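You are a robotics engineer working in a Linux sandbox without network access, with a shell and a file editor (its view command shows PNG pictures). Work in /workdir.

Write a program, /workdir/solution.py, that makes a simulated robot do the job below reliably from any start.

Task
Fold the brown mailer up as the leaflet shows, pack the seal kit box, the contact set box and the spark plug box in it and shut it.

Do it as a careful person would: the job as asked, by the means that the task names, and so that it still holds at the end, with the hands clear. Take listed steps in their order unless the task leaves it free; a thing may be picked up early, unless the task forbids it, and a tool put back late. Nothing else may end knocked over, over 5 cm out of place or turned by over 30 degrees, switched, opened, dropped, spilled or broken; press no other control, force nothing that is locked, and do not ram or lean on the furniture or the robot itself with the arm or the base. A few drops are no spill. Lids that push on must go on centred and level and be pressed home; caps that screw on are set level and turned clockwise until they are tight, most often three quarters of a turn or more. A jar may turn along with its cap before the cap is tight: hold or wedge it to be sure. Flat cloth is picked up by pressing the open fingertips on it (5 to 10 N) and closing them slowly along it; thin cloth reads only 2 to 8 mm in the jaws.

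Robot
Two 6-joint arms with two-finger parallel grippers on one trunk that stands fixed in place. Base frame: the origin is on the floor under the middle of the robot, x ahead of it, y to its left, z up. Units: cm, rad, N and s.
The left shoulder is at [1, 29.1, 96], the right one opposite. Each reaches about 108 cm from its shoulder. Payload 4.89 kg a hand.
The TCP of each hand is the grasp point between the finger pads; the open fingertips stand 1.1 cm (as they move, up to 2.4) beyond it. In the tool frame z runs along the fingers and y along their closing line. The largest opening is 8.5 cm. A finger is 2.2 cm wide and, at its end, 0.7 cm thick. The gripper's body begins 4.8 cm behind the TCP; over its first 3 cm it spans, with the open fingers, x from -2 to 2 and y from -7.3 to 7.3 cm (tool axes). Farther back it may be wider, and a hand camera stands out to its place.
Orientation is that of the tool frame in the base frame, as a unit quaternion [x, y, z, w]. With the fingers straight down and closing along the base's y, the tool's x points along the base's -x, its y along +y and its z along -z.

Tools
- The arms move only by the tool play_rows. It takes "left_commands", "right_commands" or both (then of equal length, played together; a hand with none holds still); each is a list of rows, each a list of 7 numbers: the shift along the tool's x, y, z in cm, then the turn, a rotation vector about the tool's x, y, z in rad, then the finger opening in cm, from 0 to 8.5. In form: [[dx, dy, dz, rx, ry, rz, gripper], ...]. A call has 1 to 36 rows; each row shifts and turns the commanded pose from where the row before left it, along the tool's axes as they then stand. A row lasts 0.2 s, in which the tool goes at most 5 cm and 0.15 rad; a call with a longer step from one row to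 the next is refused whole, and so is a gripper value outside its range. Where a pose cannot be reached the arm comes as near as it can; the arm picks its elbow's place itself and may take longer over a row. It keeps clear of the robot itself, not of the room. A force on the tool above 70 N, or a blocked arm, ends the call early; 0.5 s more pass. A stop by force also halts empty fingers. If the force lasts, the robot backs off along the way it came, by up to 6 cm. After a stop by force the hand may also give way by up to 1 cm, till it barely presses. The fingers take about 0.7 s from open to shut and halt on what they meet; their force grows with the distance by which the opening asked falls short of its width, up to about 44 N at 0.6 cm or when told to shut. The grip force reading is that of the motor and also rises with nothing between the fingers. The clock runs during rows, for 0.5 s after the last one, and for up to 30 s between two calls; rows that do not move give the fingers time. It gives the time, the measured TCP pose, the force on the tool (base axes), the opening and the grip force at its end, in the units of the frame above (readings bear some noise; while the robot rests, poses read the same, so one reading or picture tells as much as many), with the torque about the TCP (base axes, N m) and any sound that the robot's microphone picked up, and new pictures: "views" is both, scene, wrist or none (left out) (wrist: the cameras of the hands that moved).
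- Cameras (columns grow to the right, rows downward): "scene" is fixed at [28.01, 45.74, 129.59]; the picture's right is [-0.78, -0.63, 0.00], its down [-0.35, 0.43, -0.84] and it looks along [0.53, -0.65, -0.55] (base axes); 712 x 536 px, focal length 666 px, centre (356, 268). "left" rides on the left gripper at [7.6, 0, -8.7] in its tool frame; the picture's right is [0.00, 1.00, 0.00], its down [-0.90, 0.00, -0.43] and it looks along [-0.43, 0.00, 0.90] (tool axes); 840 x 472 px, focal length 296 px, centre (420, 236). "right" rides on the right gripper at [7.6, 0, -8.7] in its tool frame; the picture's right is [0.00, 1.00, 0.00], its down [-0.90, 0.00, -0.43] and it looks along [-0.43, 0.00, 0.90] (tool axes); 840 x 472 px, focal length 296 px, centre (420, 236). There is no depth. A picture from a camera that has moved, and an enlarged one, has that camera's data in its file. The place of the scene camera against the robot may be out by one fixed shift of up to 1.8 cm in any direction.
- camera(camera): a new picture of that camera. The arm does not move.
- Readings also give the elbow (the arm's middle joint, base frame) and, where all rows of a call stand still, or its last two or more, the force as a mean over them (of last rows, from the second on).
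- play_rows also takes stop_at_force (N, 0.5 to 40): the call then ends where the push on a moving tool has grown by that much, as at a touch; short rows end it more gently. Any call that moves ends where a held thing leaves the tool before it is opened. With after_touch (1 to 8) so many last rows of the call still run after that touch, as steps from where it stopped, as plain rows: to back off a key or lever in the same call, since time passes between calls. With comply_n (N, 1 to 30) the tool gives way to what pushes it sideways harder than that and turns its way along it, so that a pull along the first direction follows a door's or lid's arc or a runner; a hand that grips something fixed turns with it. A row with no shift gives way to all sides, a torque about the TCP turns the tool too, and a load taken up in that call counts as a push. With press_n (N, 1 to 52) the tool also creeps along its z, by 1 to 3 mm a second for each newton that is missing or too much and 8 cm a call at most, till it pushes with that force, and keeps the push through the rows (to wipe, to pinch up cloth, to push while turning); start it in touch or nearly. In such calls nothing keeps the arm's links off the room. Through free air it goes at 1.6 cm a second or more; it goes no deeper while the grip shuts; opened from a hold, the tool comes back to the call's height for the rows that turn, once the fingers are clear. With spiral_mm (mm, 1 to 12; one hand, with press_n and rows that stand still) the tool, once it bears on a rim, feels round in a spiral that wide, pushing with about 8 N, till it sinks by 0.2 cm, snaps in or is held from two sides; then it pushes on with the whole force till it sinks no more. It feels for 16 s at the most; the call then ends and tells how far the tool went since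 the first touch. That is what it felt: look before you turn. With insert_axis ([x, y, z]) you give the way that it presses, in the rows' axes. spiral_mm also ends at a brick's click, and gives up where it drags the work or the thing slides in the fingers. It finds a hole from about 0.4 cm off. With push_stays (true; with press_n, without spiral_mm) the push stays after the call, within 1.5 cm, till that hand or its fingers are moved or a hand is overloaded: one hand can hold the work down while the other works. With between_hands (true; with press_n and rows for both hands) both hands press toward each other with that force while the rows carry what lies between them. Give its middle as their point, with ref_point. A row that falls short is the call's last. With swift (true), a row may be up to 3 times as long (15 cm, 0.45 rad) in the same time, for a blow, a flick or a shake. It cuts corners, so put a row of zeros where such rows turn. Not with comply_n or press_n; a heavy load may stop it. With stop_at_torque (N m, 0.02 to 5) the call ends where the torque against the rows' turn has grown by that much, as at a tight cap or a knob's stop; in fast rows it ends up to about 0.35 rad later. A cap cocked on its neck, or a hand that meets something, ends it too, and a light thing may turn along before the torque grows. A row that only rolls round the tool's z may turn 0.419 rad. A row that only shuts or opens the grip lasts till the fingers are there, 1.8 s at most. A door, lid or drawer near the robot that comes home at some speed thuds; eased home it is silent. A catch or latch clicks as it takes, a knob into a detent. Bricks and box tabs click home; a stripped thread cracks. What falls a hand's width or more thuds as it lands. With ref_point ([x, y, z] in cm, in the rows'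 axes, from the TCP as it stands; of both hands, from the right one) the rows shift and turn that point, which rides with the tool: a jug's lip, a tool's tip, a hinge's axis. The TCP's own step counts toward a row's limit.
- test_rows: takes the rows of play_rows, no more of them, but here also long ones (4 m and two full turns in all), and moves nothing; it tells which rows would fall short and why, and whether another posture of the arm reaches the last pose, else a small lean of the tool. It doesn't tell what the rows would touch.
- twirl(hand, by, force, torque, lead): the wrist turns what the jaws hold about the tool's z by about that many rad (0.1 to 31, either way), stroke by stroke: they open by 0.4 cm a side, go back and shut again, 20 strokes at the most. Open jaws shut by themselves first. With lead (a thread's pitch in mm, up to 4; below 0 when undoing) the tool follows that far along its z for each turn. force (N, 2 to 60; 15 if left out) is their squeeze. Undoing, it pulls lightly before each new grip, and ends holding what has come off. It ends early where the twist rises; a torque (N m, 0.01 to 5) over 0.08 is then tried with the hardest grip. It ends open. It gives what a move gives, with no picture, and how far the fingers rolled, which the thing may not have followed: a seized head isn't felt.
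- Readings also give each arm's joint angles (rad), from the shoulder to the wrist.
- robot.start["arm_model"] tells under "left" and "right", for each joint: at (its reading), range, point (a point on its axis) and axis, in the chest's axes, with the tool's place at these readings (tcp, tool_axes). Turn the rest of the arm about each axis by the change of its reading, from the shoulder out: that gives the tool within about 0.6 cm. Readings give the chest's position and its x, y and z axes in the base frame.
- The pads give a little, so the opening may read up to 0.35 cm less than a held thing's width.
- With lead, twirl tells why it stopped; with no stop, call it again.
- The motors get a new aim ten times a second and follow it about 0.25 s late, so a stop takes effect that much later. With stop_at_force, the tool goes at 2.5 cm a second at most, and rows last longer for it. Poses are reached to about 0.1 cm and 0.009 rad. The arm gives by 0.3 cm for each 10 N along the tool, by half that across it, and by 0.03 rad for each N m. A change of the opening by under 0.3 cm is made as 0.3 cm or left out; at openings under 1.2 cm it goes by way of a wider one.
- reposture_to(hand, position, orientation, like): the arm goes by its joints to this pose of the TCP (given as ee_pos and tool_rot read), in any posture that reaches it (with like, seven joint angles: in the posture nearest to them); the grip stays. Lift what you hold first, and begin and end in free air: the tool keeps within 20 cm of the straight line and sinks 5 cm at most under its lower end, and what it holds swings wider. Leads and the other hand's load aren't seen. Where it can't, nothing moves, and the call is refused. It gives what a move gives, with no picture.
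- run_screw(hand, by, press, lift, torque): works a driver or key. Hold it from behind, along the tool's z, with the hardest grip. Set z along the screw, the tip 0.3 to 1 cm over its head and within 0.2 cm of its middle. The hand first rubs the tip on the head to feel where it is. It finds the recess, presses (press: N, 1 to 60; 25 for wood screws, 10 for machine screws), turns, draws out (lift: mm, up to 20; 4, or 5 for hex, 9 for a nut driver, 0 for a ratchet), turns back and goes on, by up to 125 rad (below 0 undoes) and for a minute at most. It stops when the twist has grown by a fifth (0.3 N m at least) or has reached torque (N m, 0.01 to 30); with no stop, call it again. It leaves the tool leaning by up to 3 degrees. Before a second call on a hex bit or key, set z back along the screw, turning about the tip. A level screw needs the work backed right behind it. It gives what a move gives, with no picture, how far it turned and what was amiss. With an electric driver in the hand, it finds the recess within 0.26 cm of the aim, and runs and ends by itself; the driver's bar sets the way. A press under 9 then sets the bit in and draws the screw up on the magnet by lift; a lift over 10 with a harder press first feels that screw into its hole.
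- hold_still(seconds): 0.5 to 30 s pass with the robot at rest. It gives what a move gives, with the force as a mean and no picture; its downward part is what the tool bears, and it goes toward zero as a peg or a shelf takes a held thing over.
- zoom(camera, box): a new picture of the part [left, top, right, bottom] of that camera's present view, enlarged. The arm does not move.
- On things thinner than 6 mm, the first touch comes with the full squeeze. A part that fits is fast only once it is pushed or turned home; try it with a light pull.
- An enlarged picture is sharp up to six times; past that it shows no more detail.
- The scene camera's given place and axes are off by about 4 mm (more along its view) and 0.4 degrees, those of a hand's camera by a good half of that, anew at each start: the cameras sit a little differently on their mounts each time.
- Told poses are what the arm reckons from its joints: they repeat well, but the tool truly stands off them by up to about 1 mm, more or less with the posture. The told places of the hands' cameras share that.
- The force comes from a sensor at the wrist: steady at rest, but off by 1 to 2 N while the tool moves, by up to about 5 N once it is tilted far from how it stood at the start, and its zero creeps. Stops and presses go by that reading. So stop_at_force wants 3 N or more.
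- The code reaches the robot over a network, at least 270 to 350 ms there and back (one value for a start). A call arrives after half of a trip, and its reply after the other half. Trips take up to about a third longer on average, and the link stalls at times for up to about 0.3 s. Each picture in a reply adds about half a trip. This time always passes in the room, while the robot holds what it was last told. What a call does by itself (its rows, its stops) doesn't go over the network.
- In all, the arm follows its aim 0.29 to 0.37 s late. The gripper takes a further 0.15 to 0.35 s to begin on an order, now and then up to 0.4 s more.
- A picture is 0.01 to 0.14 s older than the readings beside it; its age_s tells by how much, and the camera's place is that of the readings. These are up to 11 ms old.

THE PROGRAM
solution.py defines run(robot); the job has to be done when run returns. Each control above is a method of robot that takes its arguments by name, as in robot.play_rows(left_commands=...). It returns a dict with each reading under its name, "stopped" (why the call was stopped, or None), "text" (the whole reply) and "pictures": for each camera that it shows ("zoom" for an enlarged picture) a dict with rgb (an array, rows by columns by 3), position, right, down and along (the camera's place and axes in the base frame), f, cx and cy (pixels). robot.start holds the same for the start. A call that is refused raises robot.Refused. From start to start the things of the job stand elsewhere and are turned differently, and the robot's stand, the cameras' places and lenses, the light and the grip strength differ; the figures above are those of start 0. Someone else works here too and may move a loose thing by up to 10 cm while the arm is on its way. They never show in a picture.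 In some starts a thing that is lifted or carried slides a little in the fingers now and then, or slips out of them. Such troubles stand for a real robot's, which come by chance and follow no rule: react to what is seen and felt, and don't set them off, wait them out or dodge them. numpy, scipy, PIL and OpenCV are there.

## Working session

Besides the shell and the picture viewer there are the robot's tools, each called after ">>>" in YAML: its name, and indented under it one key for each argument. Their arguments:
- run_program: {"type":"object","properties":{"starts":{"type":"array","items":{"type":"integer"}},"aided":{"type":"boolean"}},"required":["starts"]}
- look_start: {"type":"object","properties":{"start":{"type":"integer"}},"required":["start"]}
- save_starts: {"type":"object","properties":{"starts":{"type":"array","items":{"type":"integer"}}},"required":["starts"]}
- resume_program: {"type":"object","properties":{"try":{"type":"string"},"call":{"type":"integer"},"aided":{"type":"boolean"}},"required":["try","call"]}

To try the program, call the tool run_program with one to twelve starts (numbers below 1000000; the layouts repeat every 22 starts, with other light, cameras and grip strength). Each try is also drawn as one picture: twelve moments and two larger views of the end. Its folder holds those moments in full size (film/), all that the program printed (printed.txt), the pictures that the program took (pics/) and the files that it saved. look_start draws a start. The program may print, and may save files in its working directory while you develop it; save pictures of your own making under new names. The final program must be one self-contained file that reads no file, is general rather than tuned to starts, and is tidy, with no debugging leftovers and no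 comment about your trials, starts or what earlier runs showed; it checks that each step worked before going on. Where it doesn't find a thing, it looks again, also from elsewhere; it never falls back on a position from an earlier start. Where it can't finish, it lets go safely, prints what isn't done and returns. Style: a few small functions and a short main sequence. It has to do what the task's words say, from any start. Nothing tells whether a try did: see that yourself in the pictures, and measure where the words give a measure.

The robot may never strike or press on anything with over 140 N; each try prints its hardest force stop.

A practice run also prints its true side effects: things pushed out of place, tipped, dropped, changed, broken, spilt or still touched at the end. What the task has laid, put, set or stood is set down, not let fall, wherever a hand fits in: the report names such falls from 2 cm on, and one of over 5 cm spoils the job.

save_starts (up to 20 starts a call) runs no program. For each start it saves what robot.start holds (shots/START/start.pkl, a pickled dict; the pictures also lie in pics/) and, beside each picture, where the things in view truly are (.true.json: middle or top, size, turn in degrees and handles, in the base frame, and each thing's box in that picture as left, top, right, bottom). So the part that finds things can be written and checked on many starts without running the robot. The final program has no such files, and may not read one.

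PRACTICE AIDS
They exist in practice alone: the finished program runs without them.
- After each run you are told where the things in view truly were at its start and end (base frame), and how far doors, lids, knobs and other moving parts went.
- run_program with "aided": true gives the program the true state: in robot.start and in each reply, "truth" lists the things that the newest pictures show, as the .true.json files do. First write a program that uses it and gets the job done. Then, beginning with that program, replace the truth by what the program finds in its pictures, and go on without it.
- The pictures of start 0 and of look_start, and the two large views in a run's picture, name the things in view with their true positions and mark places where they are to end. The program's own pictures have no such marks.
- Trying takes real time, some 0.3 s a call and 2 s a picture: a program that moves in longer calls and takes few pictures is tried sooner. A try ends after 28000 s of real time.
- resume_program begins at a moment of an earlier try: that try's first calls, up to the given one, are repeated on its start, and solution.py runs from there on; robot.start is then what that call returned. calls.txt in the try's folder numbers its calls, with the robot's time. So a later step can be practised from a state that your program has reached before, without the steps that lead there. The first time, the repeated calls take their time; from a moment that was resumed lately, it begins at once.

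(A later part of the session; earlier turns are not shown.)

View /tmp/m.png

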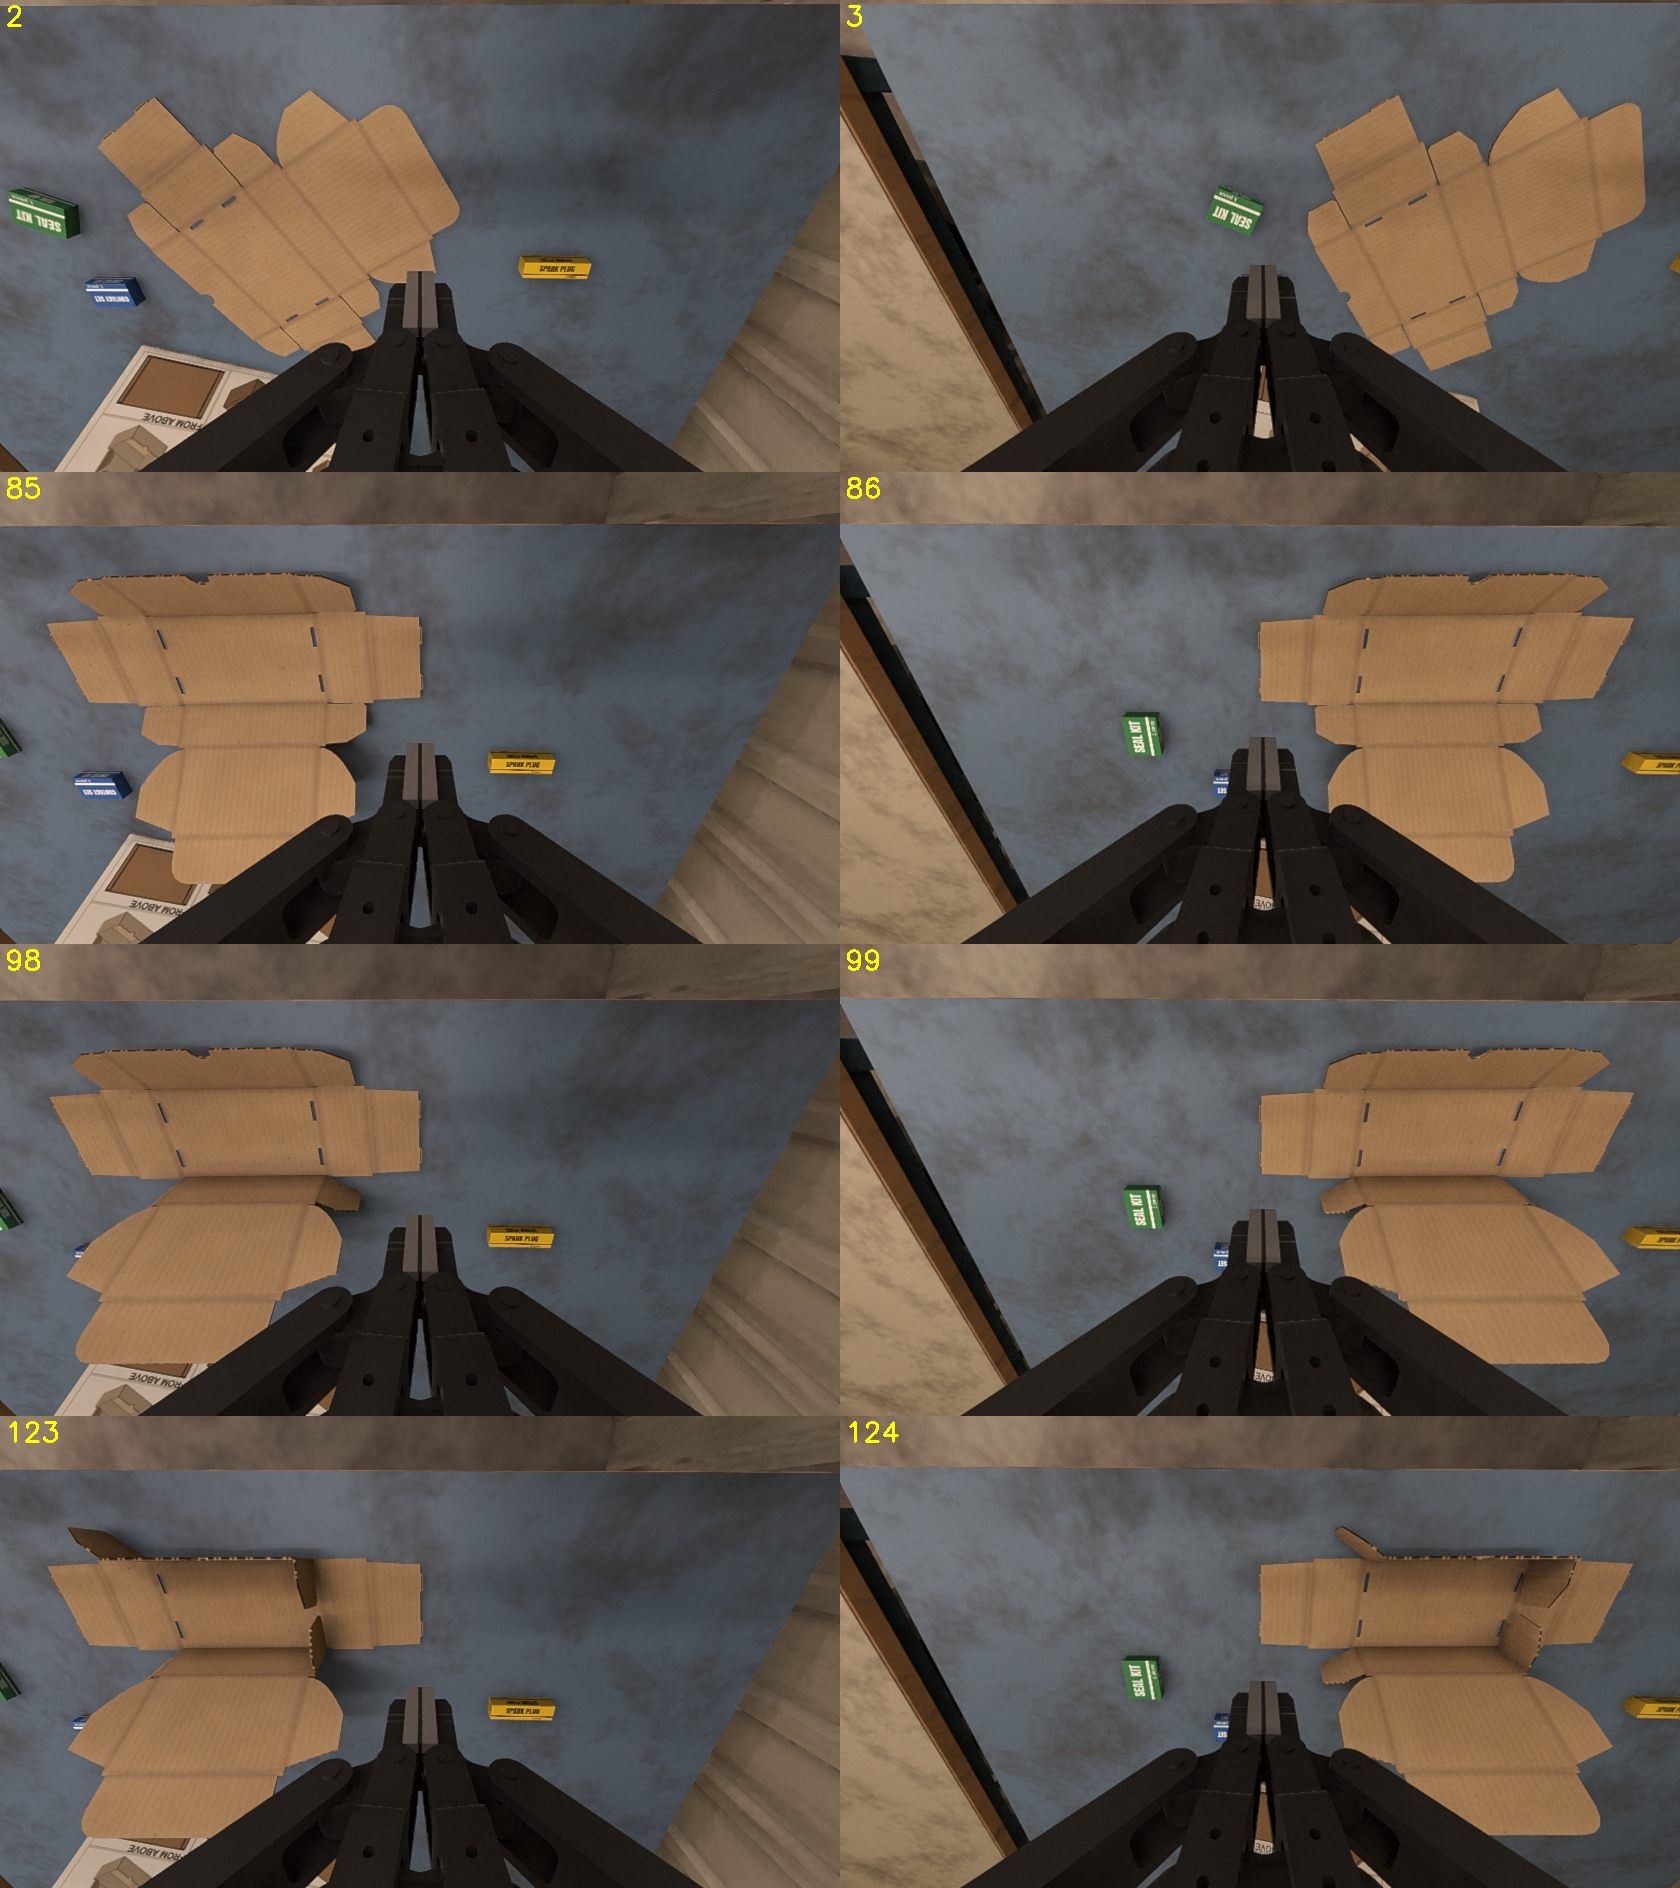

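```bash
cd /workdir/dev; ls f; wc -l f/*; cat mkf.sh
```

```text
a_model.py
b_arms.py
c_vision.py
d_fold.py
e_pack.py
f_lid.py
g_main.py
z_log.py
z_truth.py
  147 f/a_model.py
   99 f/b_arms.py
    9 f/c_vision.py
  190 f/d_fold.py
  235 f/e_pack.py
   86 f/f_lid.py
  101 f/g_main.py
   62 f/z_log.py
   40 f/z_truth.py
  969 total
#!/bin/sh
cd /workdir/dev/f; cat a_model.py b_arms.py c_vision.py d_fold.py e_pack.py f_lid.py g_main.py "$@" > /workdir/solution.py
```

```bash
cd /workdir/dev/f; cat a_model.py b_arms.py c_vision.py
```

```text
"""Fold the mailer blank up, pack the three small boxes in it and shut it.

Lengths are in cm and angles in degrees. Most moves are given in the mailer's frame: its origin is on the table
under the middle of the mailer's base, u runs toward the lid, v to the left and z up. Folded card springs back, so
every crease is folded well past the angle at which it is to stay.
"""
from collections import namedtuple

import cv2
import numpy as np
from scipy.optimize import minimize
from scipy.spatial.transform import Rotation

HANDS = {"left": 1, "right": -1}
TABLE = 74.0        # height of the table top, as a first guess: the hands feel for it
BOARD = 0.3         # thickness of the card


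class Trouble(Exception):
    """A step has gone wrong and has to be looked at again."""


# ---------------------------------------------------------------- geometry

def vec(*numbers):
    return np.array(numbers, float)


def sin(angle):
    return np.sin(np.radians(angle))


def cos(angle):
    return np.cos(np.radians(angle))


def wrap(angle, period=360):
    return (angle + period / 2) % period - period / 2


def blend(x, xs, *columns):
    """Each column of values, interpolated at x."""
    return [float(np.interp(x, xs, column)) for column in columns]


def turn(axis, angle):
    return cv2.Rodrigues(vec(*axis) * np.radians(angle))[0]


def yawed(angle):
    return turn((0, 0, 1), angle)


def panels():
    """The blank's panels: name -> (parent, point on the crease, way out from the crease, outline when flat)."""
    def both(half):
        return half + [(u, -v) for u, v in reversed(half)]

    table = {"base": (None, None, None, both([(-5.65, 9.82), (5.65, 9.82)])),
             "front": ("base", (-5.65, 0), (-1, 0), both([(-11.4, 9.5), (-5.65, 9.5)])),
             "back": ("base", (5.65, 0), (1, 0), both([(5.65, 9.5), (11.4, 9.5)])),
             "lid": ("back", (11.4, 0), (1, 0), both([(11.4, 8.7), (22.4, 8.7)])),
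             "tuck": ("lid", (22.4, 0), (1, 0), both([(22.4, 8.3), (25.6, 8.3), (27, 7.6), (27.6, 6.2)]))}
    ear = [(5.9, 9.5), (5.9, 14.75), (9.7, 14.75), (11.1, 12.2), (11.1, 9.5)]
    wing = [(11.65, 8.7), (12.3, 10.3), (13.6, 11.8), (15.4, 12.9), (17.5, 13.3), (20.2, 13), (21.7, 8.7)]
    for side, end in ((1, ""), (-1, "_r")):
        for name, parent, outline in (("front_ear", "front", [(-u, v) for u, v in ear]),
                                      ("back_ear", "back", ear),
                                      ("wing", "lid", wing),
                                      ("outer", "base", [(-5.8, 9.82), (5.8, 9.82), (5.8, 15.65), (-5.8, 15.65)]),
                                      ("top", "outer" + end, [(-5.6, 15.65), (5.6, 15.65), (5.6, 16.3), (-5.6, 16.3)]),
                                      ("inner", "top" + end, [(-5.4, 16.3), (5.4, 16.3), (5.1, 21.95), (-5.1, 21.95)])):
            table[name + end] = (parent, (0, side * outline[0][1]), (0, side), [(u, side * v) for u, v in outline])
    return table


PANELS = panels()


def panel_pose(name, folds):
    """Rotation and shift that take a panel's middle plane from the flat blank to its place at these fold angles."""
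    parent, crease, out, _ = PANELS[name]
    if parent is None:
        return np.eye(3), vec(0, 0, BOARD / 2)
    rot, shift = panel_pose(parent, folds)
    fold, crease = turn((out[1], -out[0], 0), folds.get(name, 0)), vec(*crease, 0)
    return rot @ fold, shift + rot @ (crease - fold @ crease)


def outside(name, u, v, **folds):
    """The place of a point on a panel's outer face, and the panel's axes (the third one points inward)."""
    rot, shift = panel_pose(name, folds)
    return rot @ vec(u, v, -BOARD / 2) + shift, rot


def sided(name, side):
    return name if side > 0 else name + "_r"


# ---------------------------------------------------------------- waypoints

Way = namedtuple("Way", "tcp rot grip rows")
TIP = np.array([(x, y * half, z) for x in (-1.07, 1.07) for y in (-1, 1) for half, z in ((0.42, 0), (0.7, -0.4))])
FLANK = (-1.07, 0, 0)       # the edge of the shut fingertips on the side away from the camera


def tool(lean_u=0, lean_v=0, spin=0):
    """Fingers down, the hand leaning toward +u and +v. At spin 0 the jaws shut along v, the camera on the -u side."""
    return turn((-lean_v, lean_u, 0), 1) @ yawed(spin) @ np.diag([-1.0, 1, -1])


def finger_length(grip):
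    """How far the fingertips stand beyond the TCP at this opening."""
    return float(np.interp(grip, [0, 2, 4.5, 6.5, 8.5], [2.36, 2.39, 2.16, 1.75, 1.08]))


def at(point, rot, grip=0, rows=1, spot=(0, 0, 0)):
    """The middle of the fingertips, or a spot given from there in the tool's axes, at this point."""
    return Way(vec(*point) - rot @ (vec(*spot) + vec(0, 0, finger_length(grip))), rot, grip, rows)


def against(point, normal, rot, gap=0, rows=1):
    """The shut fingertips just touching the plane that has this point and normal."""
    return at(point + normal * (gap - (TIP @ rot.T @ normal).min()), rot, rows=rows)


def onto(u, v, z, rot, rows=1):
    """The lowest corner of the shut fingertips at this height."""
    return against(vec(u, v, z), vec(0, 0, 1), rot, rows=rows)


def touch(name, u, v, rot, gap=0, rows=1, **folds):
    """The shut fingertips on the outer face of a panel."""
    point, axes = outside(name, u, v, **folds)
    return against(point, -axes[:, 2], rot, gap, rows)


def press(u, v, rot, depth=1.2, height=BOARD):
    """Come down on the card and hold it: the arm gives, so that 1.2 cm too deep is about 20 N."""
    return [onto(u, v, height + 0.8, rot), onto(u, v, height, rot, 2), onto(u - 0.12 * depth, v, height - depth, rot, 2)]


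def mirrored(ways):
    flip = np.diag([1.0, -1, 1])
    return [way._replace(tcp=flip @ way.tcp, rot=flip @ way.rot @ flip) for way in ways]


# ---------------------------------------------------------------- the arms

ROOM = vec(0, 0, 0)


class Arms:
    """Plays waypoints on both arms. A frame is (x, y, yaw) on the table; the default one is the mailer's."""

    def __init__(self, robot):
        self.robot, self.reply = robot, robot.start
        self.frame = vec(0, 0, 0)
        self.table = {hand: TABLE for hand in HANDS}
        self.aim = {hand: self.reading(hand) for hand in HANDS}
        self.grip = {hand: float(np.clip(self.width(hand), 0, 8.5)) for hand in HANDS}
        self.clicks = 0

    def reading(self, hand):
        return vec(*self.reply[hand + "_ee_pos"]), Rotation.from_quat(self.reply[hand + "_tool_rot"]).as_matrix()

    def width(self, hand):
        return self.reply[hand + "_gripper_width"]

    def holds(self, hand):
        return self.width(hand) > max(1.5, self.grip[hand] + 0.05) and self.reply[hand + "_gripper_force"] > 1.5

    def force(self, hand):
        return yawed(-self.frame[2]) @ vec(*self.reply[hand + "_wrist_force"])

    def catch_up(self):
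        """Where a free hand rests away from its aim, as after a stop, take its reading as the aim."""
        for hand, (place, rot) in self.aim.items():
            seen_place, seen_rot = self.reading(hand)
            moved = np.linalg.norm(seen_place - place) > 0.13
            turned = Rotation.from_matrix(rot.T @ seen_rot).magnitude() > 0.015
            self.aim[hand] = (seen_place if moved else place, seen_rot if turned else rot)

    def rows(self, hand, ways, frame, step, swing):
        """The rows that lead from the hand's aim through these waypoints."""
        origin, axes = vec(frame[0], frame[1], self.table[hand]), yawed(frame[2])
        (place, rot), rows = self.aim[hand], []
        for way in ways:
            shift = origin + axes @ way.tcp - place
            twist = Rotation.from_matrix(rot.T @ axes @ way.rot).as_rotvec()
            count = int(max(way.rows, np.ceil(max(np.linalg.norm(shift) / step, np.linalg.norm(twist) / swing) - 1e-6)))
            for _ in range(count):
                rows.append([float(x) for x in (*(rot.T @ shift / count), *(twist / count), way.grip)])
                rot = rot @ Rotation.from_rotvec(twist / count).as_matrix()
            place = place + shift
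        self.aim[hand], self.grip[hand] = (place, rot), float(ways[-1].grip)
        return rows

    def play(self, ways, frame=None, step=4.0, swing=0.14, feel=None):
        """Play {hand: waypoints}, at most step cm and swing rad a row. With feel (N), tell whether it met something."""
        frame = self.frame if frame is None else frame
        rows = {hand: self.rows(hand, path, frame, step, swing) for hand, path in ways.items() if path}
        count = max(len(part) for part in rows.values())
        for hand, part in rows.items():
            part += [[0.0] * 6 + [self.grip[hand]]] * (count - len(part))
        for first in range(0, count, 36):
            call = {hand + "_commands": part[first:first + 36] for hand, part in rows.items()}
            if feel:
                call["stop_at_force"] = feel
            self.reply = self.robot.play_rows(views="none", **call)
            self.clicks += sum(line.count("click") for line in self.reply["text"].splitlines() if "heard" in line)
            stopped = self.reply["stopped"]
            if stopped:
                self.catch_up()
                if feel and "force" in stopped:
                    return True
                raise Trouble(stopped)
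        for hand in rows:
            if np.linalg.norm(self.reading(hand)[0] - self.aim[hand][0]) > 2.5:
                self.aim[hand] = self.reading(hand)
                raise Trouble(f"the {hand} hand fell short of its aim")
        return False

    def move(self, lead=(), aide=(), side=1, **options):
        """Waypoints for the left hand (lead) and the right one (aide); on side -1, their mirror image."""
        ways = {"left": lead, "right": aide} if side > 0 else {"left": mirrored(aide), "right": mirrored(lead)}
        return self.play(ways, **options)

    def both(self, ways, **options):
        return self.move(ways, mirrored(ways), **options)

    def let_go(self):
        """Ease any grip, then draw both hands back along their fingers and up, clear of the card."""
        ways = {}
        for hand in HANDS:
            place, rot = self.aim[hand]
            grip = min(self.width(hand) + 1.5, 8.5) if self.width(hand) > 0.2 else 0
            ways[hand] = Way(place - vec(0, 0, self.table[hand]), rot, grip, 2)
        self.play({hand: [way] for hand, way in ways.items()}, ROOM)
        for hand, way in ways.items():
            back = way.tcp - way.rot[:, 2] * np.clip(22 - way.tcp[2], 0, 9)
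            ways[hand] = [way._replace(tcp=back, rows=4), way._replace(tcp=vec(*back[:2], max(back[2], 26)))]
        self.play(ways, ROOM)



# ---------------------------------------------------------------- seeing

# name: (size, hue range, where it is set down in the mailer, where it is pushed to)
BOXES = {"seal kit box": ((6.0, 4.5, 1.8), (40, 85), -2.4, -5.15),
         "contact set box": ((5.8, 4.0, 1.8), (98, 125), 2.6, 5.4),
         "spark plug box": ((8.8, 2.4, 2.2), (17, 32), 0.25, 0.25)}
Box = namedtuple("Box", "pose size floor")
```

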